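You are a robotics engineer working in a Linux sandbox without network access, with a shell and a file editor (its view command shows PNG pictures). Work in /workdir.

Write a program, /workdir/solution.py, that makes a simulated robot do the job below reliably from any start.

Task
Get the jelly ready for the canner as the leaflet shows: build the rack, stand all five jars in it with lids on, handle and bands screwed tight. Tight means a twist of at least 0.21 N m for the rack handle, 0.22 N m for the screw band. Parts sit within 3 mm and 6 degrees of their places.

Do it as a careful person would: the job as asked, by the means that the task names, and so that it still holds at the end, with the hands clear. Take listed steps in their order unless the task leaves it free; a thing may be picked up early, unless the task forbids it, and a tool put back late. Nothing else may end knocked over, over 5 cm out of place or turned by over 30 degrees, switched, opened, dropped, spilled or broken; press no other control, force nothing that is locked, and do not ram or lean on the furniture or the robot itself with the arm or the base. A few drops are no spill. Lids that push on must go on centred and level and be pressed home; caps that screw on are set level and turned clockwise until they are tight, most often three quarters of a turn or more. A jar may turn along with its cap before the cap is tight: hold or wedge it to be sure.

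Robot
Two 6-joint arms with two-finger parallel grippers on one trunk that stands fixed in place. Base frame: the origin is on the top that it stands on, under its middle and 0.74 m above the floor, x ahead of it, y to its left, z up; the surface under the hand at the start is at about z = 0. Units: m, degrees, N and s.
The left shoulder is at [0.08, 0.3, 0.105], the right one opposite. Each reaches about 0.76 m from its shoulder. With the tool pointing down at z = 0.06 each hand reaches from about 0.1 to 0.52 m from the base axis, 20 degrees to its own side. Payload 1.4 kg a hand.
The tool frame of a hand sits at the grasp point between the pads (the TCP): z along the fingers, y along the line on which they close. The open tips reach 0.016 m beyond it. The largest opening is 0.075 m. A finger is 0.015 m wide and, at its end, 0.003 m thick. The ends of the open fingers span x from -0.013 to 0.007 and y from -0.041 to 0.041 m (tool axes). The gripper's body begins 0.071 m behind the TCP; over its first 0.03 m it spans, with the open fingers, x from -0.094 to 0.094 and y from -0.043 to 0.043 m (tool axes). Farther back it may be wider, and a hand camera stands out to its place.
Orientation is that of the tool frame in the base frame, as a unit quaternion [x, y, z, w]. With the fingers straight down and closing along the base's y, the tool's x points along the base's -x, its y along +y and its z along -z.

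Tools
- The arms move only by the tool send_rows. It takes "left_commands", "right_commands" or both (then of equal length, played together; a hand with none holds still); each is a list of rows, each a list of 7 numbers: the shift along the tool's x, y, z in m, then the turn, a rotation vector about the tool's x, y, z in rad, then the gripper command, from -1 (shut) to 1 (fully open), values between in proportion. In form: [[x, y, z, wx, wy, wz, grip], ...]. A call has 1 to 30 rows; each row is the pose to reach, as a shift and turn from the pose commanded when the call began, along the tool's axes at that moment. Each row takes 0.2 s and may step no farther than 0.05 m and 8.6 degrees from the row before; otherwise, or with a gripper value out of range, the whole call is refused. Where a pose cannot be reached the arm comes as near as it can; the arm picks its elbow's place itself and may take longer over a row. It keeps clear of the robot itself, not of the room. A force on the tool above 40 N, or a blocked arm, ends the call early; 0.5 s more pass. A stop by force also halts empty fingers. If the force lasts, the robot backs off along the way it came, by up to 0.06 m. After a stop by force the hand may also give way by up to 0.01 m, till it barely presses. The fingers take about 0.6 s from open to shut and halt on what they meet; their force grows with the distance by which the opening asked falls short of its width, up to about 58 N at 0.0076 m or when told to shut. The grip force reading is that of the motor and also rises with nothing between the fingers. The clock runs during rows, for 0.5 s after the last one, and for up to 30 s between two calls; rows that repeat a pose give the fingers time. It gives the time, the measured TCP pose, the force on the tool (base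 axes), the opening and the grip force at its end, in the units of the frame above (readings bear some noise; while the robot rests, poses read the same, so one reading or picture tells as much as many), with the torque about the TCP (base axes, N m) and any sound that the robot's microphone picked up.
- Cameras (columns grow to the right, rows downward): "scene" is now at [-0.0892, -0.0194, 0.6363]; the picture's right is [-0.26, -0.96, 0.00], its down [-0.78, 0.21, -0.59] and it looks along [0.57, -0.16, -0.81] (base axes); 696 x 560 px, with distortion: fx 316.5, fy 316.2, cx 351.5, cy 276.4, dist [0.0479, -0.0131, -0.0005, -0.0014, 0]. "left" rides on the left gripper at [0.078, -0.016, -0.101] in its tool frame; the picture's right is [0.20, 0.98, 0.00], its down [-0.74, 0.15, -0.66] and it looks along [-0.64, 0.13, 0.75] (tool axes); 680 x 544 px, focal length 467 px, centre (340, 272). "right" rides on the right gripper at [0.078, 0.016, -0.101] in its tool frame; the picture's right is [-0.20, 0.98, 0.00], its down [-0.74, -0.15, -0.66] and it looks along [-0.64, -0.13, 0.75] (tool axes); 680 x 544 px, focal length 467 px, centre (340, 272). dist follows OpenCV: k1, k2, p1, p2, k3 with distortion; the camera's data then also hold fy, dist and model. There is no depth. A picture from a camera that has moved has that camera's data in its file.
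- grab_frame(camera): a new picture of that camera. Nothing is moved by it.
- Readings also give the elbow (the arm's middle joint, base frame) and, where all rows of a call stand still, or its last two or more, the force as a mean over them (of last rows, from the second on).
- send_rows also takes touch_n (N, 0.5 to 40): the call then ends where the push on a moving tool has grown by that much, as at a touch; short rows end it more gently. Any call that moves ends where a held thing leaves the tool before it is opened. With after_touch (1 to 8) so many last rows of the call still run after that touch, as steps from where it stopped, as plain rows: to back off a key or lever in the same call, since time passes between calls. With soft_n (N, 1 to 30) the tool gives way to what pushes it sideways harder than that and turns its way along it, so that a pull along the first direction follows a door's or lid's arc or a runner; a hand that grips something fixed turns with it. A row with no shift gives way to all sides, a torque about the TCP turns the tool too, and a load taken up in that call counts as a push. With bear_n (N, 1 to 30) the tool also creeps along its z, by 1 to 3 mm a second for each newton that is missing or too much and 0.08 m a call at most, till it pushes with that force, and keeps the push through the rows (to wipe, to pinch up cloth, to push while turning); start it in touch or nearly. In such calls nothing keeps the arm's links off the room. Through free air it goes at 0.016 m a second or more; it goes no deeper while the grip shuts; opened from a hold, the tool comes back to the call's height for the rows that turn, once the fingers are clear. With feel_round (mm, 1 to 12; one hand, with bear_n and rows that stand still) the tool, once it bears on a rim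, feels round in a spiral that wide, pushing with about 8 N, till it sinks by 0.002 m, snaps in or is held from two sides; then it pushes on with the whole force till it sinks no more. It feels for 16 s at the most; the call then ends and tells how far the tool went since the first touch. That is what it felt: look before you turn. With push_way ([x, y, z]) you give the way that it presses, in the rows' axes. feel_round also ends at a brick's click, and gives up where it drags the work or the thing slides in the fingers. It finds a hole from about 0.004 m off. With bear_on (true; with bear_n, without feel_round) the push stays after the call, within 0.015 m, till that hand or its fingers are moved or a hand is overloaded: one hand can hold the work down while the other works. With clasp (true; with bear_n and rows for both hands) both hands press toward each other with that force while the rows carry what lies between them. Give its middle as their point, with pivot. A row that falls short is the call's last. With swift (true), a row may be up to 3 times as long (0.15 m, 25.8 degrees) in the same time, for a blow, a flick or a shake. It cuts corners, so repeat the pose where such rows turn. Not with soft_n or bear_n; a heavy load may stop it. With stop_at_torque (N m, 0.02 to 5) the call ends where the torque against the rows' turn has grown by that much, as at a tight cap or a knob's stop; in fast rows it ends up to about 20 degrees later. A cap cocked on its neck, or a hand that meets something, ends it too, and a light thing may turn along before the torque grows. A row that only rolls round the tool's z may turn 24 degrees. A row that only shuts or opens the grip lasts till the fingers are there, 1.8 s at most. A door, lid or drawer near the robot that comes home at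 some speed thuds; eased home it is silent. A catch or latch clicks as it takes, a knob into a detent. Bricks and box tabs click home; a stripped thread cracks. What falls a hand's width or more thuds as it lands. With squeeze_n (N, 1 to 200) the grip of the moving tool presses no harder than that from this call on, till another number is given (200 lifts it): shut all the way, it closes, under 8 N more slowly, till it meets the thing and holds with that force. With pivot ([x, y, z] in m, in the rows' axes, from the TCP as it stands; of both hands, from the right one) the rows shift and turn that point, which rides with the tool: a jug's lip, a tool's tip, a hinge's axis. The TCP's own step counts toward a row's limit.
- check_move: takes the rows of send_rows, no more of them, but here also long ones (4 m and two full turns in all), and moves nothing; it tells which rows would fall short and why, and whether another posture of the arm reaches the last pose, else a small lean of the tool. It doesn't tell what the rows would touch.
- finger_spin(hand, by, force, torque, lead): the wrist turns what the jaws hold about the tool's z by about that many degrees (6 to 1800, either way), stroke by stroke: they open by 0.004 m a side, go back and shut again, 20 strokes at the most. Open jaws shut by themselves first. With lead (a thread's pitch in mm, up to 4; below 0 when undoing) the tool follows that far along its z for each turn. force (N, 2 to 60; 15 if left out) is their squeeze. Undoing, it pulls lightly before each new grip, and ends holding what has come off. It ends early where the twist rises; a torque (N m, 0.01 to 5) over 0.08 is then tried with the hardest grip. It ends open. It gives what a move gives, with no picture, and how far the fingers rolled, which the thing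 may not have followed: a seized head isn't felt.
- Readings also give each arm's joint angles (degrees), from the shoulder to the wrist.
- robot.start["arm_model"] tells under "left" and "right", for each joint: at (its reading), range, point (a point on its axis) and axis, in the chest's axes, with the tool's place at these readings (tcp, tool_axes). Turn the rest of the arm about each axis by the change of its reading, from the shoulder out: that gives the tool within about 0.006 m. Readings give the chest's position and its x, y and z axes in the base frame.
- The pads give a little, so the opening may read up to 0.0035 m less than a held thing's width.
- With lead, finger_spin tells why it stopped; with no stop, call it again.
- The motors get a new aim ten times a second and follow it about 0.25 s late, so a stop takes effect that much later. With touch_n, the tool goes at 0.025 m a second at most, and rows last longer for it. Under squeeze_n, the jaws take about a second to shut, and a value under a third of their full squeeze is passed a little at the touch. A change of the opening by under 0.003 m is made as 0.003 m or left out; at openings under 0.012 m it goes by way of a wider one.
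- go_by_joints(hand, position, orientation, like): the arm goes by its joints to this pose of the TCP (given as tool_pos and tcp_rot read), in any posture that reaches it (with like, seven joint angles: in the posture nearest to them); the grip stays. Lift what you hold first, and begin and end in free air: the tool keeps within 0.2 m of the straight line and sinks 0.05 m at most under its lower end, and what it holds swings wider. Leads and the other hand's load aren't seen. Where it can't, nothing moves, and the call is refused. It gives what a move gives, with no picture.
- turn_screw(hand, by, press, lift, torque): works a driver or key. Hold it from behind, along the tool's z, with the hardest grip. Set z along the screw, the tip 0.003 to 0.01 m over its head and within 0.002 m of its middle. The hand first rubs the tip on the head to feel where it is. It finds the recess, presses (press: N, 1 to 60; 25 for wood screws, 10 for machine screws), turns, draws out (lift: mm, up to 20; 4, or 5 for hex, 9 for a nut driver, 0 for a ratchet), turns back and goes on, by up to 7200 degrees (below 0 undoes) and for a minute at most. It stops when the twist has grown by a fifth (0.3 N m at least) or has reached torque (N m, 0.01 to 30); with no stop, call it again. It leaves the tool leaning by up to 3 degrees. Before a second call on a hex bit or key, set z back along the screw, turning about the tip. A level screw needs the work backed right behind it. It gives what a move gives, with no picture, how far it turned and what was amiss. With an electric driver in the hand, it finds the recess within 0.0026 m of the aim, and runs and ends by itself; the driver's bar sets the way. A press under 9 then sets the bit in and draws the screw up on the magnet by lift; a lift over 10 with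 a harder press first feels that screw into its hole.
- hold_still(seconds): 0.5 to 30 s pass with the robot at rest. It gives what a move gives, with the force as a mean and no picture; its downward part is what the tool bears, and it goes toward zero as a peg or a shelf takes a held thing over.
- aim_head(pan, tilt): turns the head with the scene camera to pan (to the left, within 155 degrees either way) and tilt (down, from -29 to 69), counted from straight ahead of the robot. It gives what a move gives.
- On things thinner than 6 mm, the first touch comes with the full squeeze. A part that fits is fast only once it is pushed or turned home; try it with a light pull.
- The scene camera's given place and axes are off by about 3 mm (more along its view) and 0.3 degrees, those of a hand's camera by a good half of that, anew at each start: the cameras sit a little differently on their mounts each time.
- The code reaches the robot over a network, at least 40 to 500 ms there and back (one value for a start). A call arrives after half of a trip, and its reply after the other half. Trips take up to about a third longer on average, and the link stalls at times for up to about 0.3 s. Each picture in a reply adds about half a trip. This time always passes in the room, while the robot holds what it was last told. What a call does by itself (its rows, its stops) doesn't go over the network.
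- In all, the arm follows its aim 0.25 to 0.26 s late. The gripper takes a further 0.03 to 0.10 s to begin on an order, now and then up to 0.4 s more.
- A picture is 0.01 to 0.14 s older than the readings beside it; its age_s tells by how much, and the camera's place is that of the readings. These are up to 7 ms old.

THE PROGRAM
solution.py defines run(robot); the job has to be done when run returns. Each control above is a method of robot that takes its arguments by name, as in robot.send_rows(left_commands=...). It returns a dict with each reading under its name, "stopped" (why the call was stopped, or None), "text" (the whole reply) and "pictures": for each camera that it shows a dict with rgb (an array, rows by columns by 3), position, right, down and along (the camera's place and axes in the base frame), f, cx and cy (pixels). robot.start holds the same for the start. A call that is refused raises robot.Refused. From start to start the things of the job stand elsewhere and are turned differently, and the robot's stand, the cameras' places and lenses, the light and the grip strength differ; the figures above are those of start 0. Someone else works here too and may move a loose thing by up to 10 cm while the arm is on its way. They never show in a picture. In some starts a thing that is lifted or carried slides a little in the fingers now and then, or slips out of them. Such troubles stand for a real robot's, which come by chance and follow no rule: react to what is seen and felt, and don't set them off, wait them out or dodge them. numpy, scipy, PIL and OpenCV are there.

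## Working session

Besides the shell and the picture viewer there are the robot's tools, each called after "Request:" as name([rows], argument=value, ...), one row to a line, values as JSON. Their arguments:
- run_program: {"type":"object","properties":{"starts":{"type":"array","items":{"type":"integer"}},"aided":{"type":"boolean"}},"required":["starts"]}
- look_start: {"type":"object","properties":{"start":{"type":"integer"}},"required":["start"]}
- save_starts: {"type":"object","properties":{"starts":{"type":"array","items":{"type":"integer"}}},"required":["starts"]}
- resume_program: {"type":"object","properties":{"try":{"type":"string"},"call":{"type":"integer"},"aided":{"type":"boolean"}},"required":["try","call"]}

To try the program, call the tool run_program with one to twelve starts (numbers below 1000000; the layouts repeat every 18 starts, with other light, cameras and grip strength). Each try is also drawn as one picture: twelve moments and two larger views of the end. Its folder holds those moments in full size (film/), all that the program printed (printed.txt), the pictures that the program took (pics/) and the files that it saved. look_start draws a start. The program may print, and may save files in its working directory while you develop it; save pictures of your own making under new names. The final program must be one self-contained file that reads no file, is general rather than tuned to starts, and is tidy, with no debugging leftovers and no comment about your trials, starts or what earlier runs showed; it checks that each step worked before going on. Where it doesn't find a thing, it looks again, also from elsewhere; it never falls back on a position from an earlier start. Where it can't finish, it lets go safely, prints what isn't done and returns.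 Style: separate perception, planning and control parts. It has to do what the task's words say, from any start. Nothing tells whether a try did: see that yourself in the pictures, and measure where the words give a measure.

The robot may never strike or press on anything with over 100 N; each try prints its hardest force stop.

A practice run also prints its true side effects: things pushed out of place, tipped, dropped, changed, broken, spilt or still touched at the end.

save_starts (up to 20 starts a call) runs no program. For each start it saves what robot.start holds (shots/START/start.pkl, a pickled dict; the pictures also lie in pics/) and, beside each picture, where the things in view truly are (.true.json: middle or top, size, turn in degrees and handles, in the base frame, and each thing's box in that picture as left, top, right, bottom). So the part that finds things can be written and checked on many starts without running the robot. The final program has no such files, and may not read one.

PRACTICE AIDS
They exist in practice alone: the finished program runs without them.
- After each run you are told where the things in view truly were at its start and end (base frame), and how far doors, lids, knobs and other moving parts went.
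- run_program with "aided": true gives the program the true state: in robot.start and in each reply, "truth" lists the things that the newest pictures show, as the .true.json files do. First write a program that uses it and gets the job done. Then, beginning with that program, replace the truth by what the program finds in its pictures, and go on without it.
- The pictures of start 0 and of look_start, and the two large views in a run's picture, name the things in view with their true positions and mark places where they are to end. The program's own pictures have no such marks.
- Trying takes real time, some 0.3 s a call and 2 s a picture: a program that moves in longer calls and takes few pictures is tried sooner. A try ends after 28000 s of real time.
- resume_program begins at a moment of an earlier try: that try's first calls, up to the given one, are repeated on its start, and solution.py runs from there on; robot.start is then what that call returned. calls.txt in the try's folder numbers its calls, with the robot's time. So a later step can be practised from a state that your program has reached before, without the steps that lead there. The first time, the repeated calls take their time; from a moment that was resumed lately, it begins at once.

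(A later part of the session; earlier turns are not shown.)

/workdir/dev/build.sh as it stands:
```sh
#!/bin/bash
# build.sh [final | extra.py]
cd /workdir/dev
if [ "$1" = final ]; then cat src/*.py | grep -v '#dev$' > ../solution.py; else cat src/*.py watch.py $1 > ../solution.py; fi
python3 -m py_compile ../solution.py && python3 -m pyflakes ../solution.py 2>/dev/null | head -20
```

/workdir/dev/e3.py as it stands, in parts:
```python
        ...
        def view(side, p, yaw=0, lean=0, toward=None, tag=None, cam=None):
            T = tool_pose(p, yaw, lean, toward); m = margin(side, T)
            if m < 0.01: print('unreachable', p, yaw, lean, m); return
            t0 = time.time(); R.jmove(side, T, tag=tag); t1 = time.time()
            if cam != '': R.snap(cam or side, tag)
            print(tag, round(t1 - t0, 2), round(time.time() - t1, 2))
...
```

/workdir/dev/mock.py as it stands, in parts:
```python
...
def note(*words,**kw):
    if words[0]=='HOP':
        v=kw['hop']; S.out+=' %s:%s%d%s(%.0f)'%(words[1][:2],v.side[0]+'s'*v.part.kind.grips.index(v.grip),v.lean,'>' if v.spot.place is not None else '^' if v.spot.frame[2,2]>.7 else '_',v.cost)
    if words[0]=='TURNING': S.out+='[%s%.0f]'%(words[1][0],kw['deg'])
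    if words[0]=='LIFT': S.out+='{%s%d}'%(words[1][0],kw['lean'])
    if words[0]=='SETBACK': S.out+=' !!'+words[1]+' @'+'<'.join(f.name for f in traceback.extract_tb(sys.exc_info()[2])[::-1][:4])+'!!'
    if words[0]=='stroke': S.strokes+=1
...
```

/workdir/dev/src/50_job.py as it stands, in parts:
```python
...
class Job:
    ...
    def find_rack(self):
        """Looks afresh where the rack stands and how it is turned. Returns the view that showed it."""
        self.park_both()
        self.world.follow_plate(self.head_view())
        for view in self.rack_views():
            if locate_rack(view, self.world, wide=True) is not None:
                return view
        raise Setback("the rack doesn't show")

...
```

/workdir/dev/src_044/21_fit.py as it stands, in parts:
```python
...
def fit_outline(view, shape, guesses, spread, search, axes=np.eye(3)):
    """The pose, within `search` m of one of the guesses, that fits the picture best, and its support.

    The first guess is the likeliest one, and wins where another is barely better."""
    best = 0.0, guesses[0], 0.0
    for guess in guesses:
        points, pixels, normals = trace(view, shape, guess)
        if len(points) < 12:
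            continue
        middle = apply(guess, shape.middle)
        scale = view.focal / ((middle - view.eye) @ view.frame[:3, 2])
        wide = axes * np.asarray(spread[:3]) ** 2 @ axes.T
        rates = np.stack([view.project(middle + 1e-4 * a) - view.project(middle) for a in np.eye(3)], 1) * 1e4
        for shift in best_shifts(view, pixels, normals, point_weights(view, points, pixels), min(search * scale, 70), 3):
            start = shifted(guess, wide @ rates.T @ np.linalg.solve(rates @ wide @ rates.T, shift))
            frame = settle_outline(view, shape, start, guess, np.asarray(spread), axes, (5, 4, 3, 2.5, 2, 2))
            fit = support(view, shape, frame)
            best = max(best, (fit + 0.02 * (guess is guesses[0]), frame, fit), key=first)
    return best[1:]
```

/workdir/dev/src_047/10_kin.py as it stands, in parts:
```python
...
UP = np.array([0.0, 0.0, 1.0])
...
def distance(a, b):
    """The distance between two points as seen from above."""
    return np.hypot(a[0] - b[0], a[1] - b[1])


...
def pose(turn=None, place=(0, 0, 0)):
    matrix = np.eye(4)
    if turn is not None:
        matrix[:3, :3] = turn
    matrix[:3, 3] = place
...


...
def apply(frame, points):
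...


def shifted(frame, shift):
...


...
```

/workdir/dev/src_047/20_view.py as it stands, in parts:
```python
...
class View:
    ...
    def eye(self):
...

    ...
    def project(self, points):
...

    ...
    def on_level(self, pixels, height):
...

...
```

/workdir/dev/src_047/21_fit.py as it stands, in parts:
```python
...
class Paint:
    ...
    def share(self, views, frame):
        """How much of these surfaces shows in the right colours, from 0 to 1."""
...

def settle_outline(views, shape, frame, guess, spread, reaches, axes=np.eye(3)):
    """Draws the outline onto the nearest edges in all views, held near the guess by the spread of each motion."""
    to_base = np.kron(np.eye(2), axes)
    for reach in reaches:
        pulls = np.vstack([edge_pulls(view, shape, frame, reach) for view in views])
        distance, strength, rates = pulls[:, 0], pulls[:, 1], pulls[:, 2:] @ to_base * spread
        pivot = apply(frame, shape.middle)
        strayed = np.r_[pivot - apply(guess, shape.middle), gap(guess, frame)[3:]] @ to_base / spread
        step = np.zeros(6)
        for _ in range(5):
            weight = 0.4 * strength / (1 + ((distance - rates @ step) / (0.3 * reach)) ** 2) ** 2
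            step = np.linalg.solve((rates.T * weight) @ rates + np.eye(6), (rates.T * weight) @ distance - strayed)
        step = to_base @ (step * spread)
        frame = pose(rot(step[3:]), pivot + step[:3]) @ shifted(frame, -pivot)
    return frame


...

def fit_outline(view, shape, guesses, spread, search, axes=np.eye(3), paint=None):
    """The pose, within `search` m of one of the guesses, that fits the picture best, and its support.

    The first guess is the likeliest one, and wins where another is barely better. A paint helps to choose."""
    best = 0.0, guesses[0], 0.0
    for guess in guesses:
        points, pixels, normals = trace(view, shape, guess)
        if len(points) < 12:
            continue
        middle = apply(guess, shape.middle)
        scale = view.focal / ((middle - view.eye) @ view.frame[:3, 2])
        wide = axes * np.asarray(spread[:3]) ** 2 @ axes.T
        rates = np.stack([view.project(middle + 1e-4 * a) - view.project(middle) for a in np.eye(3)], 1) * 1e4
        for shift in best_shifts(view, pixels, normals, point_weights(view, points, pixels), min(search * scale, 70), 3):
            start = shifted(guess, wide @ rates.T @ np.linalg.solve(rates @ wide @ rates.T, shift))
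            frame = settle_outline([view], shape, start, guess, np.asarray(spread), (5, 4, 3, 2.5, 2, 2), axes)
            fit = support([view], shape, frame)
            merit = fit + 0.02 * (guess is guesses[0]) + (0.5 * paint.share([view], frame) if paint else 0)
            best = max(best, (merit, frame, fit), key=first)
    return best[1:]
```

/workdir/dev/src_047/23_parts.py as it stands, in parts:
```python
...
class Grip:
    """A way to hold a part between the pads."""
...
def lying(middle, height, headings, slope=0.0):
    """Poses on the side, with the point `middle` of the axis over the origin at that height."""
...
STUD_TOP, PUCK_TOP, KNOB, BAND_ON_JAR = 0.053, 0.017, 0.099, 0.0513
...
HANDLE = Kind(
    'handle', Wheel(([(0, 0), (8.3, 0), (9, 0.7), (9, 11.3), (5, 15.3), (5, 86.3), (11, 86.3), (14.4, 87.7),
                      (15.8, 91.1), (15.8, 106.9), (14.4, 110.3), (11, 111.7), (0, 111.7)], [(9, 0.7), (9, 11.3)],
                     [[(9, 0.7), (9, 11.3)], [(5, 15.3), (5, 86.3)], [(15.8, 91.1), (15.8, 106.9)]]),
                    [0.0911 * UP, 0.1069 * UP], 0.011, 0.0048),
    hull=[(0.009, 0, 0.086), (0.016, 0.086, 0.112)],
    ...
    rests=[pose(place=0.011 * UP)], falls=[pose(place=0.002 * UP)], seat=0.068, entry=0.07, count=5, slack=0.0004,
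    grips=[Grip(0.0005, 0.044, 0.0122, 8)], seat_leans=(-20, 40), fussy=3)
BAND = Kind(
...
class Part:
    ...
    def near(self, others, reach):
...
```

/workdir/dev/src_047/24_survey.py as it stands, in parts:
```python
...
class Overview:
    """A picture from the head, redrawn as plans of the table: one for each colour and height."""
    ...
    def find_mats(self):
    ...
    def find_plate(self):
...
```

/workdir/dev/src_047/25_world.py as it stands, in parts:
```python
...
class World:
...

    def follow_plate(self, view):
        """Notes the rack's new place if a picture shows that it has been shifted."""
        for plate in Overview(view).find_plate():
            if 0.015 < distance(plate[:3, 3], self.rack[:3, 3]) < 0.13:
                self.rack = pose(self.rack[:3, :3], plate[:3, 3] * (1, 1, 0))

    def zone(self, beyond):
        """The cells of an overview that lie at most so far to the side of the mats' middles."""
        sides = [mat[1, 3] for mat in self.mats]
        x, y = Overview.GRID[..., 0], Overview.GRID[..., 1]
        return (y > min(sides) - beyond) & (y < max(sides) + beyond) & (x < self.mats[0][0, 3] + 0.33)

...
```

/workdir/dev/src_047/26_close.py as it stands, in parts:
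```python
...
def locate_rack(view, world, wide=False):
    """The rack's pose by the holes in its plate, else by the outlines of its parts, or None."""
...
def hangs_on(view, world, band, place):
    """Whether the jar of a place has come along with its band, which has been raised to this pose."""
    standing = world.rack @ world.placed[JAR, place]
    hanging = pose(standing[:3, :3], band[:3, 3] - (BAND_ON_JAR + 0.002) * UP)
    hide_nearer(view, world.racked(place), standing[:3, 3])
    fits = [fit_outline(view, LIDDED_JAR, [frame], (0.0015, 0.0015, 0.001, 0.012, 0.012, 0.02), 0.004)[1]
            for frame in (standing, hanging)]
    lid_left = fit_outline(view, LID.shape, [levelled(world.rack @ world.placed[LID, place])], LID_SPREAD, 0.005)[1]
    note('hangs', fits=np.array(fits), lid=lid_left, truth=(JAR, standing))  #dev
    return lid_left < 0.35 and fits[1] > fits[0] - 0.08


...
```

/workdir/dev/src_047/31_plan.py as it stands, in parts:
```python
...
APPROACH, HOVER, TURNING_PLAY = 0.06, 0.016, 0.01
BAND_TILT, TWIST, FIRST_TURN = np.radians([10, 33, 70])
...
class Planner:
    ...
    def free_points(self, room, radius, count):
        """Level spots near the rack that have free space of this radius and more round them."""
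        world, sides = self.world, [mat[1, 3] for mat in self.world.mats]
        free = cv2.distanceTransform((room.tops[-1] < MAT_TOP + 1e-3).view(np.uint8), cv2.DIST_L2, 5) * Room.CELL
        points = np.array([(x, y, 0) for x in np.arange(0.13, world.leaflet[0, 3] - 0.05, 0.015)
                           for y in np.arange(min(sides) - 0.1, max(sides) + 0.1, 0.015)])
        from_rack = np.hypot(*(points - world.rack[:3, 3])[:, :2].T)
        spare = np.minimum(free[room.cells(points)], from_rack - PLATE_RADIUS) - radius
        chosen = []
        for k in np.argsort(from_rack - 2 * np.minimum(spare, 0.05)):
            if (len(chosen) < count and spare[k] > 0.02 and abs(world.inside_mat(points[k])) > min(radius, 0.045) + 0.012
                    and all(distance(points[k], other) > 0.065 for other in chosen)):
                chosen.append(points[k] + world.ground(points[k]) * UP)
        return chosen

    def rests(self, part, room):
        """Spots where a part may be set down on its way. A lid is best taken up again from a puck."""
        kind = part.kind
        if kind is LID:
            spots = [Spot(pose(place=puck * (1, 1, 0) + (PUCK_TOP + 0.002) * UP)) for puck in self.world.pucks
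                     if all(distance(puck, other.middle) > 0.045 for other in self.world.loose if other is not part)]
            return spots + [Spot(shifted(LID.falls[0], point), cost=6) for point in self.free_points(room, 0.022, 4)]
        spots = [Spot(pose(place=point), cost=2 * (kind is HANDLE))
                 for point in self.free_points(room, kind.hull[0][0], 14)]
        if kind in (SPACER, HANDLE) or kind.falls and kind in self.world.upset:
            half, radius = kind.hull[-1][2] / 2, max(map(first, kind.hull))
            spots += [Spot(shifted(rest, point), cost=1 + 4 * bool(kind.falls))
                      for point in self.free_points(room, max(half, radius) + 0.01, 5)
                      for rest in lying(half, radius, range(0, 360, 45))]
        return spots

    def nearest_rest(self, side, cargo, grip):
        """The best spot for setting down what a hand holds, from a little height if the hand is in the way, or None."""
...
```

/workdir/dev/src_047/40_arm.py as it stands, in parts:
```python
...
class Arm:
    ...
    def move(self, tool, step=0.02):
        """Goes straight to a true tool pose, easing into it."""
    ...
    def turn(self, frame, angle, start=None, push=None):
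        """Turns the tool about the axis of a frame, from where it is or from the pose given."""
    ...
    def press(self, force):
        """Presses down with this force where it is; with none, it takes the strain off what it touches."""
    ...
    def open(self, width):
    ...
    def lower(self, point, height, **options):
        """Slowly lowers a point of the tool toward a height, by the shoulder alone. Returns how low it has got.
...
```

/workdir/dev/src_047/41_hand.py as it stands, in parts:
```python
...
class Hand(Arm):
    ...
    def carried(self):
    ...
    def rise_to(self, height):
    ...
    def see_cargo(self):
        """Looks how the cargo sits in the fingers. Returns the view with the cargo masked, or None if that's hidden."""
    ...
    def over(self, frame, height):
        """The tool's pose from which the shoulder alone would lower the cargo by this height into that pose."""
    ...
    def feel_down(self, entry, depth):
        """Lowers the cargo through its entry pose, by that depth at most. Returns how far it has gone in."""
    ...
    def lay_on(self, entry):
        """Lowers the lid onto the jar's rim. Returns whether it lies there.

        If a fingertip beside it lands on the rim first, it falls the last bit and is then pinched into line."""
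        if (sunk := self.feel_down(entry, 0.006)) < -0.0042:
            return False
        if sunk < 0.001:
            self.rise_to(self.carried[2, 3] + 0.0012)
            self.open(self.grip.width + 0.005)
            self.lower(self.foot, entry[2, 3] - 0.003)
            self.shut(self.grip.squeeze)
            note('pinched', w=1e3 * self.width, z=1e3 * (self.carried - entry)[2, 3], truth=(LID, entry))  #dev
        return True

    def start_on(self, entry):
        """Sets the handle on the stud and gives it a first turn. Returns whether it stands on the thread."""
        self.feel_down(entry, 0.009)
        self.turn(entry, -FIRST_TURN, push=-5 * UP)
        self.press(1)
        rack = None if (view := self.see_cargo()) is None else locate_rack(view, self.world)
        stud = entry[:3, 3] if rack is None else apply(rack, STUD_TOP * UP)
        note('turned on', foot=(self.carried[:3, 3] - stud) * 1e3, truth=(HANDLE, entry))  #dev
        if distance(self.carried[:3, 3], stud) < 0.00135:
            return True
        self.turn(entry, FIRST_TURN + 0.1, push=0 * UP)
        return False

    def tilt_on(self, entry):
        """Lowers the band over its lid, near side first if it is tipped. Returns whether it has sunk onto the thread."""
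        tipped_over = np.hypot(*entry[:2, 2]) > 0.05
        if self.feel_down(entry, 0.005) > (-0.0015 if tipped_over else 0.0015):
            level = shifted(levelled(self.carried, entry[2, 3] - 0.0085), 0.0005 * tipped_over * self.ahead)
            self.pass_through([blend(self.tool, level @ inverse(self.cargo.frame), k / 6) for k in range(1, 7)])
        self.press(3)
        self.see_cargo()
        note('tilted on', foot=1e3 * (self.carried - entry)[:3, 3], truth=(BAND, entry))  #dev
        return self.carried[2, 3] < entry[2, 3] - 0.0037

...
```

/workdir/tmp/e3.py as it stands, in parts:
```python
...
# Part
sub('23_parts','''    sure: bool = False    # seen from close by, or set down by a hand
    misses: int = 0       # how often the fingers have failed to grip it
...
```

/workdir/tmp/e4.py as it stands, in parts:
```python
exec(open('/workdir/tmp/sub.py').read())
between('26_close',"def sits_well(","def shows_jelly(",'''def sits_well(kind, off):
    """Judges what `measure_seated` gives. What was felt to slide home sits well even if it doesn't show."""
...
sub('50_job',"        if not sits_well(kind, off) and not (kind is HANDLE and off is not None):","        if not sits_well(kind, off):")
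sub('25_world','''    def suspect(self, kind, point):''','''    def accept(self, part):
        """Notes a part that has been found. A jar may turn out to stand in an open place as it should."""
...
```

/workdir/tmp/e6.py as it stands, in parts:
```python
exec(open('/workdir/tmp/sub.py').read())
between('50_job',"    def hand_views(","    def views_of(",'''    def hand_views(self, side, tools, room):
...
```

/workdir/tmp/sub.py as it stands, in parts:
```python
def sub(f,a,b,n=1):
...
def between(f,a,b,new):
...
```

```bash
cd /workdir && cat dev/n.sh && cat tmp/sub.py && W=200 dev/n.sh 047_start130 | grep -n -E "turned on|lowered.*handle|HOP.*handle|SETBACK" | head -50; cat dev/watch.py | head -80
```

```text
#!/bin/bash
# n.sh run [from to] : notes without routine lines
awk -v a=${2:-0} -v b=${3:-99999} '$1>=a && $1<=b' /workdir/runs/$1*/notes.txt | grep -v -E " (go|survey) " | sed -e 's/  */ /g' | cut -c1-${W:-190}
def sub(f,a,b,n=1):
    p='/workdir/dev/src/'+f.replace('.py','')+'.py' if not f.startswith('/') else f; s=open(p).read(); assert s.count(a)>=1,(f,a); open(p,'w').write(s.replace(a,b) if n==0 else s.replace(a,b,n))
def between(f,a,b,new):
    p='/workdir/dev/src/'+f.replace('.py','')+'.py' if not f.startswith('/') else f; s=open(p).read(); i=s.index(a); j=s.index(b,i+1) if b else len(s); open(p,'w').write(s[:i]+new+s[j:])
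28: 198 #98 p29 HOP handle right grip1 lean-60 from (466,-540,15.6 t84) to None (265,-230,0.0 t0) cost 9.2 q[-37 25 5 -50 -15 -35]
35: 248 #115 p33 HOP handle right grip0 lean10 from (265,-230,0.0 t0) to 0 (358,-133,46.0 t0) cost 0.1 q[ 19 -12 29 -28 0 -1]
49: 286 #134 p37 turned on foot=[3.1 1.1 -3.5] T[han -0,-1 z53 y77 t1]
63: 304 #144 p40 turned on foot=[1.8 2.5 -3.7] T[han -0,+1 z53 y76 t1]
74: 321 #153 p42 turned on foot=[-0.8 1.2 -3.9] T[han -3,+0 z53 y76 t0]
85: 344 #165 p44 turned on foot=[1.1 -1.1 -6.0] T[han -3,-4 z51 y77 t0]
96: 370 #179 p46 turned on foot=[1.0 -1.0 -5.4] T[han -3,-2 z51 y78 t0]
107: 391 #190 p48 turned on foot=[-0.9 2.0 -3.7] T[han -4,+1 z53 y77 t0]
118: 420 #206 p50 turned on foot=[-4.9 2.0 -4.0] T[han -7,+2 z53 y77 t0]
129: 451 #223 p52 turned on foot=[-2.1 2.1 -3.8] T[han -6,+1 z53 y77 t1]
133: 488 #241 p56 HOP handle right grip0 lean15 from (430,-305,8.0 t0) to 0 (357,-132,46.0 t0) cost 0.2 q[ -1 17 -2 -30 0 -1]
150: 527 #263 p61 turned on foot=[1.3 2.3 -2.7] T[han -2,+1 z53 y77 t1]
164: 539 #271 p64 SETBACK the divider doesn't sit well offer:2576 < put_in:2593 < install:2834 < attempt:3007
181: 608 #309 p73 HOP handle right grip0 lean20 from (430,-305,8.0 t0) to 0 (355,-132,46.0 t0) cost 0.4 q[ -1 12 4 -37 0 -1]
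201: 652 #335 p79 turned on foot=[4.1 2.1 0.4] T[han +1,-2 z52 y76 t2]
215: 678 #350 p82 turned on foot=[1.5 4.2 -1.0] T[han +2,+0 z52 y77 t2]
229: 690 #358 p85 SETBACK the divider doesn't sit well offer:2576 < put_in:2593 < install:2834 < attempt:3007
246: 756 #394 p94 HOP handle right grip0 lean10 from (430,-305,8.0 t0) to 0 (357,-136,46.0 t0) cost 1.3 q[ -1 22 -9 -23 0 -1]
263: 788 #412 p99 turned on foot=[-0.0 0.3 -2.0] T[han -4,-3 z51 y72 t0]
395: 1213 #628 p134 SETBACK the fingers missed the jar close_on:2372 < seize:2378 < take:2404 < install:2826 < attempt:3007
591: 1955 #1004 p209 SETBACK the lid doesn't sit well offer:2576 < put_in:2593 < install:2834 < attempt:3007
766: 2508 #1306 p265 SETBACK the right arm was stopped: stopped in row 8 (right hand): the held thing left the tool; the commanded pose is now the measured one send:2152 < follow:2182 < pass_through:2199 
793: 2694 #1377 p280 SETBACK the right arm was stopped: stopped in row 12 (right hand): the held thing left the tool; the commanded pose is now the measured one send:2152 < follow:2182 < drive:2210 < go:2
998: 3325 #1678 p349 SETBACK the band has swivelled in the fingers put_in:2596 < install:2834 < attempt:3007

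# ---- development only ----
import pickle, time, traceback
np.set_printoptions(precision=2, suppress=True, linewidth=220)
TRUE_NAMES = {'jar': 'jelly', 'sealed jar': 'jelly'}
class Watch:
    log = []; truth = []; t = 0; ncall = 0; npic = 0; job = None; lines = []; t0 = time.time(); marks = []; t0sim = 0; span = 4200; most = 14
def _fmt(k, v):
    if k in ('truth', 'truth2'):
        kind, F = v; name = kind if isinstance(kind, str) else TRUE_NAMES.get(kind.name, kind.name)
        c = F[:3, 3] if isinstance(kind, str) else Part(kind, F).middle
        ts = sorted([t for t in Watch.truth if name in t['name']], key=lambda t: distance(t['centre'], c))[:1]
        return ''.join('T[%s %+.0f,%+.0f z%.0f y%d t%d]' % (name[:3], *((np.array(t['centre']) - c)[:2] * 1e3), 1e3 * t['foot_top_z'][0], t['yaw'], t['tilt']) for t in ts)
    if k == 'hop':
        held = inverse(v.tool) @ v.frame
        return '%s grip%d lean%.0f from %s to %s %s cost %.1f q%s' % (v.side, v.part.kind.grips.index(v.grip), np.degrees(np.arctan2(-held[0, 2], -held[2, 2])), _fmt('', v.frame), v.spot.place, _fmt('', v.spot.frame), v.cost, np.degrees(solve_joints(v.side, v.tool)).round().astype(int))
    if k == 'world':
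        return ' '.join('%s%s(%.0f,%.0f)' % (p.kind.name[0], ('' if p.upright else '_') + '?' * p.doubtful, *p.middle[:2] * 1e3) for p in v.loose)
    if k == 'trace': return ' < '.join('%s:%d' % (f.name, f.lineno) for f in traceback.extract_tb(__import__('sys').exc_info()[2])[::-1])
    if isinstance(v, np.ndarray) and v.shape == (4, 4): return '(%.0f,%.0f,%.1f t%.0f)' % (*v[:3, 3] * 1e3, np.degrees(np.arccos(np.clip(v[2, 2], -1, 1))))
    if isinstance(v, np.ndarray) and v.shape == (6,) and k in ('moved', 'miss', 'off'): return '%s=(%.1f %.1f %.1f|%.1f %.1f %.1f)' % (k, *v[:3] * 1e3, *np.degrees(v[3:]))
    if isinstance(v, np.ndarray): return '%s=[%s]' % (k, ' '.join(('%.1f' if np.abs(v).max() > 2 else '%.2f') % x for x in v.ravel()))
    return '%s=%.2f' % (k, v) if isinstance(v, float) else '%s=%s' % (k, v)
def note(*words, **kw):
    line = '%5.0f #%d p%d ' % (Watch.t, Watch.ncall, Watch.npic) + ' '.join(words) + ' ' + ' '.join(_fmt(k, v) for k, v in kw.items())
    Watch.lines.append(line)
    if Watch.job:
        with open('notes.txt', 'a') as f: f.write(line + '\n')
def dump_world(w):
    P = lambda p: (p.kind.name, p.frame.copy(), p.sure)
    return dict(mats=w.mats, leaflet=w.leaflet, rack=w.rack, cloth=w.cloth, pucks=list(w.pucks), loose=[P(p) for p in w.loose], ghosts=[P(p) for p in w.ghosts],
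                placed={(k.name, p): f for (k, p), f in w.placed.items()}, tight={(k.name, p) for k, p in w.tight}, sealed=set(w.sealed), upset={k.name for k in w.upset})
class Cap(Exception): pass
class Spy:
    def __init__(s, robot): s._r = robot; s.start = robot.start; s.Refused = robot.Refused
    def __getattr__(s, name):
        f = getattr(s._r, name)
        def g(**kw):
            if Watch.t - Watch.t0sim > Watch.span or Watch.job.setbacks > Watch.most: raise Cap()
            r = f(**kw); Watch.ncall += 1; Watch.t = r.get('t', Watch.t)
            if r.get('truth') is not None: Watch.truth = r['truth']
            if r.get('sound'): note('SOUND', str(r['sound']))
            for l in r.get('text', '').split('\n'):
                if 'short by' in l or 'out of reach' in l or 'itself' in l: note('SHORT', l[:260])
            if r.get('pictures'):
                Watch.npic += 1; job = Watch.job
                Watch.log.append(dict(npic=Watch.npic, ncall=Watch.ncall, t=Watch.t, truth=r.get('truth'), pic={c: {k: v for k, v in p.items() if k != 'rgb'} for c, p in r['pictures'].items()}, world=dump_world(job.world),
                    state={side: dict(tool=h.tool, q=h.q, cam=h.tool @ h.model.mount, width=h.width, values=h.model.values, cargo=h.cargo and (h.cargo.kind.name, h.cargo.frame.copy(), h.cargo.kind is SEALED_JAR)) for side, h in job.hands.items()}))
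                if Watch.npic % 20 == 0: pickle.dump(Watch.log, open('log.pkl', 'wb'))
            return r
        return g
def watch(job):
    Watch.job = job; job.link.robot = Spy(job.link.robot)
_run = run
def run(robot):
    try: _run(robot)
    except Cap: print('CAP', Watch.job.world.undone())
    finally:
        pickle.dump(Watch.log, open('log.pkl', 'wb')); print('t=%.0f calls=%d pics=%d real=%.0f cpu=%.0f' % (Watch.t, Watch.ncall, Watch.npic, time.time() - Watch.t0, time.process_time()))
```

```bash
cd /workdir && cat > tmp/e1.py <<'EOF'
exec(open('/workdir/tmp/sub.py').read())
sub('26_close', "lid_left < 0.35 and", "lid_left < 0.52 and")
sub('23_parts', "grips=[Grip(0.0005, 0.044, 0.0122, 8)], seat_leans=(-20, 40), fussy=3)", "grips=[Grip(0.0005, 0.044, 0.0122, 8)], seat_leans=(-10, 40), fussy=3)")
sub('41_hand', """            self.open(self.grip.width + 0.005)
            self.lower(""", """            self.open(self.grip.width + 0.004)
            self.open(self.grip.opening)
            self.lower(""")
between('41_hand', "    def start_on(self, entry):", "    def tilt_on(", '''    def start_on(self, entry):
        """Sets the handle on the stud and gives it a first turn. Returns whether it stands on the thread."""
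        for _ in range(3):
            self.feel_down(entry, 0.009)
            if (better := self.better_entry(entry)) is None:
                self.turn(entry, -FIRST_TURN, push=-5 * UP)
                self.press(1)
                return self.better_entry(entry) is None
            entry = better
            self.rise_to(self.carried[2, 3] + 0.012)
            self.move(self.over(entry, HOVER))
        return False

    def better_entry(self, entry):
        """The pose to try next if the handle has landed beside the middle of the stud, else None."""
        if (view := self.see_cargo()) is None or (rack := locate_rack(view, self.world)) is None:
            return None if distance(self.carried[:3, 3], entry[:3, 3]) < 0.00135 else entry
        stud, foot = apply(rack, STUD_TOP * UP), self.carried[:3, 3]
        sunk_in, on_top = (view.on_level(view.project(foot), stud[2] - depth) for depth in (0.0023, 0))
        note('on stud', foot=(foot - stud) * 1e3, sunk_in=(sunk_in - stud) * 1e3, truth=(HANDLE, entry))  #dev
        return None if distance(sunk_in, stud) < 0.0013 else pose(entry[:3, :3], stud + foot - on_top)

''')
between('25_world', "    def follow_plate(self, view):", "    def zone(", '''    def follow_shifts(self, view):
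        """Notes the new places of the rack and the mats if a picture shows that they have been shifted."""
        overview = Overview(view)
        for plate in overview.find_plate():
            if 0.015 < distance(plate[:3, 3], self.rack[:3, 3]) < 0.13:
                self.rack = pose(self.rack[:3, :3], plate[:3, 3] * (1, 1, 0))
        for mat in overview.find_mats():
            self.mats = [mat if 0.012 < distance(mat[:3, 3], known[:3, 3]) < 0.08 else known for known in self.mats]

''')
sub('50_job', "self.world.follow_plate(", "self.world.follow_shifts(")
sub('31_plan', "min(radius, 0.045) + 0.012", "min(radius, 0.045) + 0.02")
sub('31_plan', """                      for rest in lying(half, radius, range(0, 360, 45))]
        return spots
""", """                      for rest in lying(half, radius, range(0, 360, 45))]
        lost = [ghost for ghost in self.world.ghosts + self.world.pardoned if ghost.kind is kind]
        return [replace(spot, cost=spot.cost + 3 * Part(kind, spot.frame).near(lost, 0.03)) for spot in spots]
""")
sub('21_fit', "axes=np.eye(3), paint=None):\n    \"\"\"The pose, within", "axes=np.eye(3)):\n    \"\"\"The pose, within")
sub('21_fit', "wins where another is barely better. A paint helps to choose.", "wins where another is barely better.")
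sub('21_fit', """            merit = fit + 0.02 * (guess is guesses[0]) + (0.5 * paint.share([view], frame) if paint else 0)
            best = max(best, (merit, frame, fit), key=first)""", """            best = max(best, (fit + 0.02 * (guess is guesses[0]), frame, fit), key=first)""")
EOF
grep -n "paint" dev/src/*.py | grep fit_outline; python3 tmp/e1.py && dev/build.sh && python3 dev/lint.py; for a in "132 20" "132 178" "135 86" "140 86"; do set -- $a; echo == $1 $2; W=170 dev/n.sh 047_start$1 | grep -B7 -E " p$2 SETBACK"; done
```

```text
dev/src/21_fit.py:240:def fit_outline(view, shape, guesses, spread, search, axes=np.eye(3), paint=None):
unused globals []
unused local outline {'eye'}
long lines [644, 660, 853, 950, 1056, 1128, 1190, 1402, 1511, 1545, 1850, 1858, 1910, 1930, 2562, 2645, 3078, 3084, 3087, 3089, 3090, 3091, 3092, 3093, 3096, 3102, 3103, 3118, 3119, 3130]
== 132 20
 77 #37 p15 calibrated errors=[0.84 0.26 0.29 0.49 0.35 0.25 0.53 0.81 0.16 0.14 0.31 0.30 0.21 0.33] moved=[-4.1 0.3] T[pla -4,+1 z0 y3 t0]
 92 #44 p19 HOP spacer right grip0 lean-38 from (380,-270,10.1 t90) to None (175,-152,0.0 t0) cost 8.8 q[ 29 6 43 -60 52 89]
 108 #46 p20 locate spacer fit=0.76 (368,-276,10.3 t90) moved=(-12.0 -5.8 0.2|-0.4 -0.1 -27.0) T[spa -2,-2 z-4 y2 t90]
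 108 #46 p20 SETBACK the right arm finds no free way go:2338 < take:2402 < install:2826 < attempt:3007
== 132 178
 1464 #806 p175 lowered sunk=9.49 off=[-1.48 -0.01] T[jel -3,+0 z25 y14 t1]
 1467 #808 p175 slid above=1.62
 1471 #812 p176 rack fit=0.55 moved=(-0.2 0.2 1.9|-0.5 -0.0 -0.3)
 1471 #812 p176 racked fit=0.65 moved=(-0.3 0.1 1.7|0.1 -0.1 -0.0)
 1471 #812 p176 SEATED jar place=0 off=(-0.2 0.2 1.7|0.0 -0.1 -0.0) T[jel -3,-0 z6 y14 t0] T[pla -56,-39 z0 y90 t0]
 1471 #813 p177 HOP jar left grip0 lean20 from (543,185,0.0 t0) to None (130,-107,0.0 t0) cost 3.6 q[-13 43 -31 -32 -1 -3]
 1480 #815 p178 locate jar fit=0.52 (526,180,-1.0 t15) moved=(-17.2 -5.7 -1.0|-0.1 15.2 0.0) T[jel -11,-1 z-3 y20 t17]
 1480 #815 p178 SETBACK the left arm finds no free way go:2338 < take:2402 < install:2826 < attempt:3007
== 135 86
 746 #403 p83 lowered sunk=9.24 off=[-0.77 0.87] T[jel -3,-1 z25 y82 t1]
 749 #405 p83 slid above=-0.29
 754 #409 p84 rack fit=0.52 moved=(-0.3 0.8 0.3|-0.1 -0.3 0.0)
 754 #409 p84 racked fit=0.55 moved=(-1.7 -0.6 0.5|0.0 -0.1 -0.0)
 754 #409 p84 SEATED jar place=3 off=(1.2 1.3 0.5|-0.1 0.1 -0.0) T[jel -3,-3 z6 y81 t0] T[pla -67,-11 z0 y-83 t0]
 754 #410 p85 HOP jar left grip0 lean20 from (539,170,0.0 t0) to None (145,-50,0.0 t0) cost 4.0 q[-15 43 -31 -32 2 5]
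 762 #412 p86 locate jar fit=0.57 (523,161,4.7 t14) moved=(-16.2 -9.1 4.7|-0.4 14.2 0.1) T[jel -4,-2 z-3 y-31 t15]
 762 #412 p86 SETBACK the left arm finds no free way go:2338 < take:2402 < install:2826 < attempt:3007
== 140 86
 685 #393 p83 lowered sunk=9.53 off=[-0.69 -0.74] T[jel +0,-2 z24 y-155 t2]
 688 #395 p83 slid above=1.40
 691 #399 p84 rack fit=0.57 moved=(-0.8 0.5 0.8|0.3 0.3 -0.4)
 691 #399 p84 racked fit=0.67 moved=(-0.0 -0.4 0.7|0.0 0.2 0.0)
 691 #399 p84 SEATED jar place=3 off=(-0.3 0.2 0.7|0.2 -0.1 0.0) T[jel +2,-2 z6 y-156 t0] T[pla -60,+23 z0 y178 t0]
 691 #400 p85 HOP jar left grip0 lean20 from (525,256,8.0 t0) to None (160,-143,0.0 t0) cost 3.5 q[ -5 35 -19 -36 2 4]
 708 #403 p86 locate jar fit=0.71 (518,255,6.4 t15) moved=(-6.4 -1.0 -1.6|-0.0 15.0 0.2) T[jel -0,-2 z-1 y93 t15]
 708 #403 p86 SETBACK the left arm finds no free way go:2338 < take:2402 < install:2826 < attempt:3007
```

```bash
cd /workdir && cat dev/src/30_room.py
```

```text
# ---------------------------------------------------------------------------
# Planning: free space and routes through it
# ---------------------------------------------------------------------------

def box_points(low, high, step=0.009):
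    """Points on the faces of a box."""
    ticks = [np.linspace(a, b, int(abs(b - a) / step) + 2) for a, b in zip(low, high)]
    points = np.stack(np.meshgrid(*ticks), -1).reshape(-1, 3)
    return points[np.any((points == low) | (points == high), axis=1)]


def tube_points(a, b, radius, step=0.02):
    """Points on the wall of a tube from a to b."""
    middles, ways = along_line(a, b, int(np.linalg.norm(np.subtract(b, a)) / step) + 2)
    across = np.linalg.svd(ways[:1])[2][1:]
    return (middles[:, None] + radius * ring(10)[0][:, :2] @ across).reshape(-1, 3)


@cache
def hand_points(side, width):
    """Points on the hand's skin, in tool axes."""
    pieces = [box_points(PALM.min(0), PALM.max(0), 0.012),
              apply(camera_mount(side), box_points((-0.0115, -0.0115, -0.023), (0.0115, 0.0115, 0))),
              tube_points((0.08, 0, -0.11), (-0.02, 0, -0.114), 0.007, 0.012),
              tube_points((-0.044, 0, -0.086), (-0.044, 0, -0.2), 0.031), tube_points((-0.08, 0, -0.086), (-0.08, 0, -0.11), 0.018)]
    for z in np.linspace(0.0155, -0.066, 16):
        low, high, thick = (np.interp(-z, -FINGER_LEVELS[:, 0], FINGER_LEVELS[:, k]) for k in (1, 2, 3))
        for y in (width / 2, width / 2 + thick):
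            line = np.linspace((low, y, z), (high, y, z), int((high - low) / 0.008) + 2)
            pieces += [line, line * (1, -1, 1)]
    return np.vstack(pieces)


COLUMN = tube_points((0, 0, 0), (0, 0, 0.14), 0.055)
UPPER_ARM = tube_points((0.02, 0, 0.09), (0.02, 0, 0.39), 0.05)
FOREARM = np.vstack([tube_points((0.06, 0, 0.425), (0.28, 0, 0.429), 0.04),
                     tube_points((0.02, -0.05, 0.369), (0.02, 0.05, 0.369), 0.05)])
WRIST = np.vstack([tube_points((0.24, 0, 0.355), (0.37, 0, 0.355), 0.034),
                   tube_points((0.265, -0.045, 0.429), (0.265, 0.045, 0.429), 0.036)])


LEEWAYS = np.array([0.026, 0.02, 0.015, 0])    # that count like the margins of a room
CHANCE = np.random.default_rng(0)
LEVERS = np.array([0.35, 0.35, 0.3, 0.22, 0.2, 0.1])    # m that the hand moves for a radian of each joint
REACH_MARKS = np.array([(0, 0, 0.02), (0.1, 0, -0.1), (-0.1, 0.05, -0.06), (-0.1, -0.05, -0.06)])


def travel(a, b):
    """How far the hand's outermost corners move from one pose to another."""
    return np.linalg.norm(apply(a, REACH_MARKS) - apply(b, REACH_MARKS), axis=1).max()


def backed(tool, back, up=0.0):
    return shifted(tool, up * UP - back * tool[:3, 2])


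@cache
def palm_points(side):
    """Points on the hand behind its fingers, in tool axes."""
    points = hand_points(side, 0.056)
    return points[points[:, 2] < -0.045][::2]


def box_distance(points, low, high):
    return np.linalg.norm(points - np.clip(points, low, high), axis=1).min()


def leeway(side, read):
    """How much nearer to the arms' feet and upper arms a hand could at best come before the robot halts it."""
    links = link_frames(side, read)
    points = np.vstack([apply(links[5] @ pose(TOOL_DOWN, HOME_TCP), palm_points(side)), apply(links[3], WRIST)])
    uppers = apply(inverse(links[1]), points) - (0.02, 0, 0), points - BASES[opposite(side)]
    return min(*(box_distance(upper, (0, 0, 0.1), (0, 0, 0.37)) - 0.045 for upper in uppers),
               *(box_distance(points - base, (0, -0.05, 0), (0, 0.05, 0.07)) - 0.052 for base in BASES.values()))


class Room:
    """The height of whatever stands on each spot of the table, with everything grown by several margins."""

    MARGINS = (0.014, 0.008, 0.003, 0.0)
    CELL = 0.002
    CORNER = np.array([-0.5, -0.9])
    SHAPE = np.array([900, 650])

    def __init__(self, columns, bodies=None):
        """A column is a ground outline, a radius round that and a height. Bodies are points on the other arm."""
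        self.bodies = None if bodies is None else cKDTree(bodies)
        self.tops = np.empty((len(self.MARGINS), *self.SHAPE), np.float32)
        for top, margin in zip(self.tops, self.MARGINS):
            top[:] = 0.3 * margin
            for outline, radius, height in sorted(columns, key=lambda column: column[2]):
                cells = np.round((np.reshape(outline, (-1, 3))[:, :2] - self.CORNER) / self.CELL * 8).astype(np.int32)
                level = height + margin * (1 if height > 0.02 else 0.3)
                cv2.fillConvexPoly(top, cells, level, shift=3)
                cv2.polylines(top, [cells[np.r_[:len(cells), 0]]], False, level,
                              max(1, round(2 * (radius + margin) / self.CELL)), shift=3)

    def cells(self, points):
        cells = ((points[..., :2] - self.CORNER) / self.CELL + 0.5).astype(int)
        return np.clip(cells[..., 1], 0, self.SHAPE[0] - 1), np.clip(cells[..., 0], 0, self.SHAPE[1] - 1)

    def crowding(self, points):
        """How many of the margins these points break."""
        rows, columns = self.cells(points)
        broken = int(np.sum(np.any(points[:, 2] <= self.tops[:, rows, columns], axis=1)))
        if self.bodies is not None and broken < len(self.MARGINS):
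            nearest = self.bodies.query(points[::2], distance_upper_bound=0.03)[0].min()
            broken = max(broken, int(np.sum(nearest < np.add(self.MARGINS, 0.008))))
        return broken


class Mover:
    """An arm with a certain opening and cargo (a part in tool axes), for asking where it may be."""

    def __init__(self, model, width, cargo=None, looking=False):
        """If it is looking, the line from its camera to the fingers has to be free, too."""
        self.model, self.side, self.cargo = model, model.side, cargo
        self.points = hand_points(self.side, round(width, 3))
        if looking:
            self.points = np.vstack([self.points, np.linspace(model.mount[:3, 3], (0, 0, 0.03), 21)[1:13]])
        if cargo:
            self.points = np.vstack([self.points, hull_points(cargo.kind, cargo.frame)])

    def body(self, tool, q):
        links = self.model.links(q)
        return np.vstack([apply(tool, self.points), apply(links[2], FOREARM), apply(links[3], WRIST)])

    def crowding(self, tool, room, margin=0.03):
        """How many of the room's margins the arm breaks in this pose, and its joints; infinitely many out of reach."""
        if (q := self.model.joints(tool, margin)) is None:
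            return np.inf, None
        broken = room.crowding(self.body(tool, q))
        if broken < len(room.MARGINS) and min(distance(tool[:3, 3], base) for base in BASES.values()) < 0.28:
            broken = max(broken, int(np.sum(leeway(self.side, q - self.model.offset) < LEEWAYS)))
        return broken, q

    def cleared(self, tool, room):
        """This pose, or the first one above it that is free if the arm seems to touch something there."""
        poses = (backed(tool, 0, rise) for rise in np.arange(0, 0.06, 0.01))
        return next((raised for raised in poses if self.crowding(raised, room, -0.1)[0] < len(room.MARGINS)), tool)

    def route(self, start, goal, room):
        """A free way between two poses, as wide of things as may be: the joints at its corners, or None."""
        out = self.cleared(start, room)
        ends = [(end, *self.crowding(end, room, -0.1)) for end in (out, goal)]
        if any(q is None for _, _, q in ends):
            return None
        lowest = min(start[2, 3], goal[2, 3], 0.08) - 0.012
        steepest = self.cargo and max(map(self.tilt, (start, goal)))

        def fits(q):
            tool = self.model.tool(q)
            if tool[2, 3] < lowest or self.cargo and self.tilt(tool) > steepest + sway * self.cargo.kind.tilt:
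                return False
            crowding, solved = self.crowding(tool, room, -0.1)
            allowed = max(usual, *(min(tight, 3) - int(travel(tool, end) / 0.03) for end, tight, _ in ends))
            return crowding <= allowed and abs(solved[0] - q[0]) < 0.01 and self.wrist_radius(tool) > 0.04

        limits = JOINT_LOW + self.model.offset + 0.05, JOINT_HIGH + self.model.offset - 0.05
        for usual, sway, tries in ((0, 1, 200), (0, 2.5, 200), (1, 2.5, 250), (2, 3, 1200)):
            if corners := find_way(ends[0][2], ends[1][2], limits, fits, tries):
                rise = [self.crowding(start, room, -0.1)[1]] if out[2, 3] > start[2, 3] else []
                return rise + straighten(corners, fits)
        return None

    def tilt(self, tool):
        return np.arccos(np.clip((tool @ self.cargo.frame)[2, 2], -1, 1))

    def wrist_radius(self, tool):
        return distance(apply(tool, WRIST_CENTRE), BASES[self.side])


def span(a, b):
    """About how far the hand moves between two joint positions."""
    return np.linalg.norm((b - a) * LEVERS, axis=-1)


def steps(a, b):
    return np.linspace(a, b, int(span(a, b) / 0.008) + 2)[1:]


def is_free(a, b, fits):
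    path = steps(a, b)
    return all(fits(path[k]) for k in sorted(range(len(path) - 1), key=lambda k: -(k + 1 & ~k)))


def find_way(start, goal, limits, fits, tries):
    """Grows a tree of free straight moves from either end, toward random aims and each other, till they meet."""
    if is_free(start, goal, fits):
        return [start, goal]
    trees = [[start]], [[goal]]
    for count in range(tries):
        aim = np.clip(start + (goal - start) * CHANCE.uniform(-0.2, 1.2, 6) + CHANCE.normal(0, 0.3, 6), *limits)
        chains = {}
        for end in (count % 2, 1 - count % 2):
            chain = trees[end][span(np.array([chain[-1] for chain in trees[end]]), aim).argmin()]
            if reached := list(itertools.takewhile(fits, steps(chain[-1], aim))):
                trees[end].extend(chain + [q] for q in reached[::-4])
                chain = chain + reached[-1:]
            chains[end], aim = chain, chain[-1]
        if span(chains[0][-1], chains[1][-1]) < 1e-6:
            return chains[0] + chains[1][-2::-1]
    return None


def straighten(corners, fits):
    """Shortens a way by going, from either end in turn, straight to the farthest point that can be reached."""
    for _ in range(4 if len(corners) > 2 else 0):
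        points = [corners[0], *itertools.chain(*(steps(a, b)[::-3][::-1] for a, b in zip(corners, corners[1:])))]
        reached = [0]
        while (here := reached[-1]) < len(points) - 1:
            farther = range(len(points) - 1, here + 1, -1)
            reached.append(next((k for k in farther if is_free(points[here], points[k], fits)), here + 1))
        corners = [points[k] for k in reached[::-1]]
    return corners
```

```bash
cd /workdir && ls runs | sed 's/_start.*//' | sort | uniq -c | tail -20; python3 tmp/drops.py '04[0-7]' | grep -i -E "lid" | cut -c1-230; cat tmp/drops.py; cat dev/lib.py
```

```text
      1 028
      1 029
      1 030
      1 031
      1 032
      1 033
      1 034
      1 035
      2 036
      4 037
      1 038
      8 039
     12 040
     12 041
      1 042
      1 043
     12 044
      1 045
     12 046
     12 047
046 134 2848 lid dt24 tool z167 r72 -> r124 z2 tilt0 d58 p335 drive go set_down recover attempt
047 134 922 lid dt5 tool z94 r206 -> r241 z18 tilt158 d52 p104 drive go aim_at offer put_in
047 134 3972 lid dt6 tool z174 r52 -> r106 z7 tilt20 d67 p457 drive go aim_at offer put_in
exec(open('/workdir/dev/lib.py').read())
import re
for f in sorted(glob.glob('/workdir/runs/'+(sys.argv[1] if len(sys.argv)>1 else '04[46]')+'*/notes.txt')):
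    run=f.split('/')[-2]; L=open(f).read().split('\n'); log=None
    for i,l in enumerate(L):
        if ' HOP ' in l: kind=re.search(r'HOP (sealed jar|\w+)',l)[1]
        if ' LIFT ' in l: kind='sealed jar'
        if ' shut ' in l: ts=float(l.split()[0])
        if ' stopped ' in l and 'SETBACK' not in l and 'left the tool' in l:
            if log is None: log=pickle.load(open(f[:-9]+'log.pkl','rb'))
            t,_,p=l.split()[:3]; p=int(p[1:]); at=np.array(re.findall(r'\((-?\d+),(-?\d+),(\S+) t',l)[-1],float)/1e3
            name={'jar':'jelly','sealed jar':'jelly'}.get(kind,kind)
            rack=log[p-1]['world']['rack'][:3,3]; best=[]
            before=[np.array(x['centre']) for e in log[max(p-25,0):p] for x in (e['truth'] or []) if name in x['name']]
            for e in log[p:p+12]:
                for x in (e['truth'] or []):
                    if name in x['name']:
                        new=min([np.linalg.norm(np.array(x['centre'])-b) for b in before],default=1)
                        best.append((new<0.003,distance(x['centre'],at),x))
            x=min(best,key=lambda b:b[:2])[2] if best else None
            where=re.findall(r'(\w+):\d+',L[i+1])[2:7] if 'SETBACK' in L[i+1] else ''
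            print(run[:3],run[9:],t,kind,'dt%.0f'%(float(t)-ts),'tool z%.0f r%.0f'%(at[2]*1e3,distance(at,rack)*1e3),'->', x and 'r%.0f z%.0f tilt%d d%.0f'%(distance(x['centre'],rack)*1e3,x['centre'][2]*1e3,x['tilt'],distance(x['centre'],at)*1e3),'p%d'%p,' '.join(where))
import sys, glob, os, pickle, cv2, numpy as np
np.set_printoptions(precision=3,suppress=True,linewidth=190)
exec(''.join(open(f).read() for f in sorted(glob.glob('/workdir/dev/src/*.py'))))
def load(run):
    run=sorted(glob.glob(f'/workdir/runs/{run}*'))[0]
    log=pickle.load(open(run+'/log.pkl','rb'))
    fs=sorted([f for f in glob.glob(f'{run}/pics/*.png') if not os.path.basename(f).startswith('000_')],key=lambda f:int(os.path.basename(f).split('_')[0]))
    pics=[e for e in log if 'pic' in e]
    fs=fs[len(fs)-len(pics):]
    for e,f in zip(pics,fs):
        e['cam']=list(e['pic'])[0]; e['p']=e['pic'][e['cam']]; e['file']=f
    return log,[None]+pics
def picture(e): return dict(e['p'],rgb=cv2.imread(e['file'])[:,:,::-1].copy())
def view_of(e):
    v=View(picture(e),e['state'][e['cam']]['cam'] if e['cam']!='scene' and 'state' in e else None)
    return v
def grid(ims,cols,out):
    ims=list(ims)
    while len(ims)%cols: ims.append(np.zeros_like(ims[0]))
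    cv2.imwrite(f'/workdir/tmp/{out}.png',np.vstack([np.hstack(ims[i:i+cols]) for i in range(0,len(ims),cols)])[:,:,::-1])
def show(v,items,Z=3,S=110,c=None,asp=.7):
    P=[trace(v,sh,F)[1] for sh,F in items]; c=np.vstack(P).mean(0).round() if c is None else np.array(c)
    im=cv2.warpAffine(v.rgb,np.array([[Z,0,-Z*(c[0]-S)+(Z-1)/2],[0,Z,-Z*(c[1]-S*asp)+(Z-1)/2]],float),(int(2*S*Z),int(2*asp*S*Z)),flags=cv2.INTER_CUBIC)
    for px,col in zip(P,((0,0,255),(0,255,0),(255,0,255),(0,255,255))*9):
        for p in px: cv2.circle(im,tuple(((p-(c-(S,S*asp)))*Z+(Z-1)/2).round().astype(int)),2 if Z>2 else 1,col,-1)
    return im
def hview(e):
    v=view_of(e); st=e['state'][e['cam']]; hide_hand(v,st['tool'],st['width']); return v,st['tool']
def world_of(e):
    w=World(); d=e['world']; K={k.name:k for k in KINDS+(SEALED_JAR,)}
    w.mats,w.leaflet,w.rack,w.cloth,w.pucks=d['mats'],d['leaflet'],d['rack'],d['cloth'],d['pucks']
    w.loose=[Part(K[n],F,s) for n,F,s in d['loose']]; w.ghosts=[Part(K[n],F,s) for n,F,s in d['ghosts']]
    w.placed={(K[n],p):F for (n,p),F in d['placed'].items()}; w.tight={(K[n],p) for n,p in d['tight']}; w.sealed=d.get('sealed',set()); w.upset={K[n] for n in d.get('upset',())}
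    return w
def note(*a,**k): pass
def loose_of(w,kind,near=None):
    ps=[p for p in w.loose if p.kind is kind]
    return ps[0] if near is None else min(ps,key=lambda p:distance(p.middle,near))
def tru(e,name): return [(t['centre'],t['yaw'],t['tilt']) for t in e['truth'] if name in t['name']]
def model_of(e,side):
    st=e['state'][side]; vals=np.r_[st['values'],np.zeros(21)][:21]; vals[6:12]=0
    m=ArmModel(side,inverse(st['tool'])@st['cam'],np.radians([0,25,-14.5,-10.3,0,0]),vals)
    m.stand=st['tool']@inverse(forward(side,st['q']))
    return m
```

```bash
cd /workdir && python3 tmp/drops.py '04[0-7]' | cut -c1-150
```

```text
041 104 548 jar dt56 tool z73 r280 -> r68 z37 tilt0 d224 p54 
041 107 868 jar dt4 tool z143 r176 -> r200 z26 tilt90 d31 p103 drive go aim_at offer put_in
041 107 1616 sealed jar dt3 tool z114 r65 -> r66 z80 tilt2 d1 p193 pass_through move lift tighten_band attempt
041 108 980 jar dt54 tool z73 r418 -> r69 z83 tilt3 d374 p110 
044 112 660 jar dt54 tool z72 r351 -> r66 z83 tilt2 d292 p80 
044 112 711 jar dt3 tool z103 r372 -> r65 z83 tilt2 d309 p86 pass_through move lift install attempt
044 113 2082 sealed jar dt4 tool z142 r79 -> r65 z54 tilt57 d30 p272 drive go tighten_band attempt
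044 115 2094 sealed jar dt5 tool z147 r69 -> r69 z53 tilt43 d37 p234 drive go tighten_band attempt
044 116 1544 sealed jar dt1 tool z114 r65 -> r66 z78 tilt3 d2 p194 pass_through move lift tighten_band attempt
044 116 2251 sealed jar dt20 tool z172 r129 -> r121 z28 tilt85 d33 p275 drive go aim_at offer put_in
044 119 690 jar dt54 tool z72 r366 -> r234 z31 tilt0 d352 p76 
044 120 165 divider dt2 tool z53 r300 -> r5 z39 tilt0 d305 p24 pass_through move lift install attempt
044 121 1388 jar dt68 tool z74 r348 -> r156 z31 tilt0 d309 p151 
044 127 1595 sealed jar dt20 tool z129 r123 -> r68 z77 tilt4 d55 p202 drive go aim_at offer put_in
046 129 285 handle dt8 tool z178 r1 -> r53 z38 tilt110 d54 p41 pass_through move aim_at offer put_in
046 130 263 handle dt2 tool z130 r130 -> r5 z121 tilt2 d126 p35 pass_through move lift install attempt
046 130 771 jar dt4 tool z158 r169 -> r179 z39 tilt0 d14 p77 drive go aim_at offer put_in
046 130 3011 sealed jar dt20 tool z154 r116 -> r119 z35 tilt11 d10 p330 drive go aim_at offer put_in
046 133 2077 sealed jar dt2 tool z109 r71 -> r67 z80 tilt4 d4 p249 pass_through move lift tighten_band attempt
046 134 897 jar dt2 tool z103 r407 -> r68 z37 tilt0 d460 p98 pass_through move lift install attempt
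046 134 2248 sealed jar dt20 tool z140 r127 -> r125 z26 tilt90 d29 p271 drive go aim_at offer put_in
046 134 2848 lid dt24 tool z167 r72 -> r124 z2 tilt0 d58 p335 drive go set_down recover attempt
046 135 636 jar dt4 tool z92 r155 -> r163 z31 tilt0 d31 p70 drive go aim_at offer put_in
046 135 1432 sealed jar dt2 tool z116 r67 -> r63 z79 tilt3 d5 p162 pass_through move lift tighten_band attempt
046 135 2065 sealed jar dt8 tool z161 r137 -> r231 z26 tilt90 d133 p234 drive go tighten_band attempt
046 137 1720 sealed jar dt3 tool z106 r65 -> r68 z82 tilt3 d3 p175 pass_through move lift tighten_band attempt
047 129 1948 sealed jar dt2 tool z104 r68 -> r175 z54 tilt14 d238 p239 pass_through move lift tighten_band attempt
047 129 2102 sealed jar dt5 tool z150 r131 -> r142 z26 tilt90 d100 p254 drive go aim_at offer put_in
047 130 2506 sealed jar dt3 tool z121 r69 -> r194 z132 tilt35 d233 p265 pass_through move lift tighten_band attempt
047 130 2692 sealed jar dt23 tool z186 r96 -> r154 z26 tilt90 d58 p280 drive go aim_at offer put_in
047 132 3218 band dt2 tool z43 r348 -> r253 z7 tilt0 d245 p377 pass_through move lift install attempt
047 134 922 lid dt5 tool z94 r206 -> r241 z18 tilt158 d52 p104 drive go aim_at offer put_in
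047 134 3366 sealed jar dt3 tool z112 r62 -> r61 z37 tilt0 d1 p396 pass_through move lift tighten_band attempt
047 134 3972 lid dt6 tool z174 r52 -> r106 z7 tilt20 d67 p457 drive go aim_at offer put_in
047 135 807 jar dt2 tool z97 r382 -> r376 z35 tilt12 d7 p91 pass_through move lift install attempt
047 135 1799 band dt4 tool z81 r155 -> r172 z12 tilt13 d25 p203 drive go aim_at offer put_in
047 136 379 handle dt9 tool z98 r90 -> r107 z27 tilt70 d26 p44 drive go set_down install attempt
047 136 1662 handle dt6 tool z79 r189 -> r193 z16 tilt91 d4 p181 drive go set_down install attempt
047 143 2110 sealed jar dt2 tool z127 r196 -> r190 z31 tilt0 d7 p239 withdraw recover attempt
```

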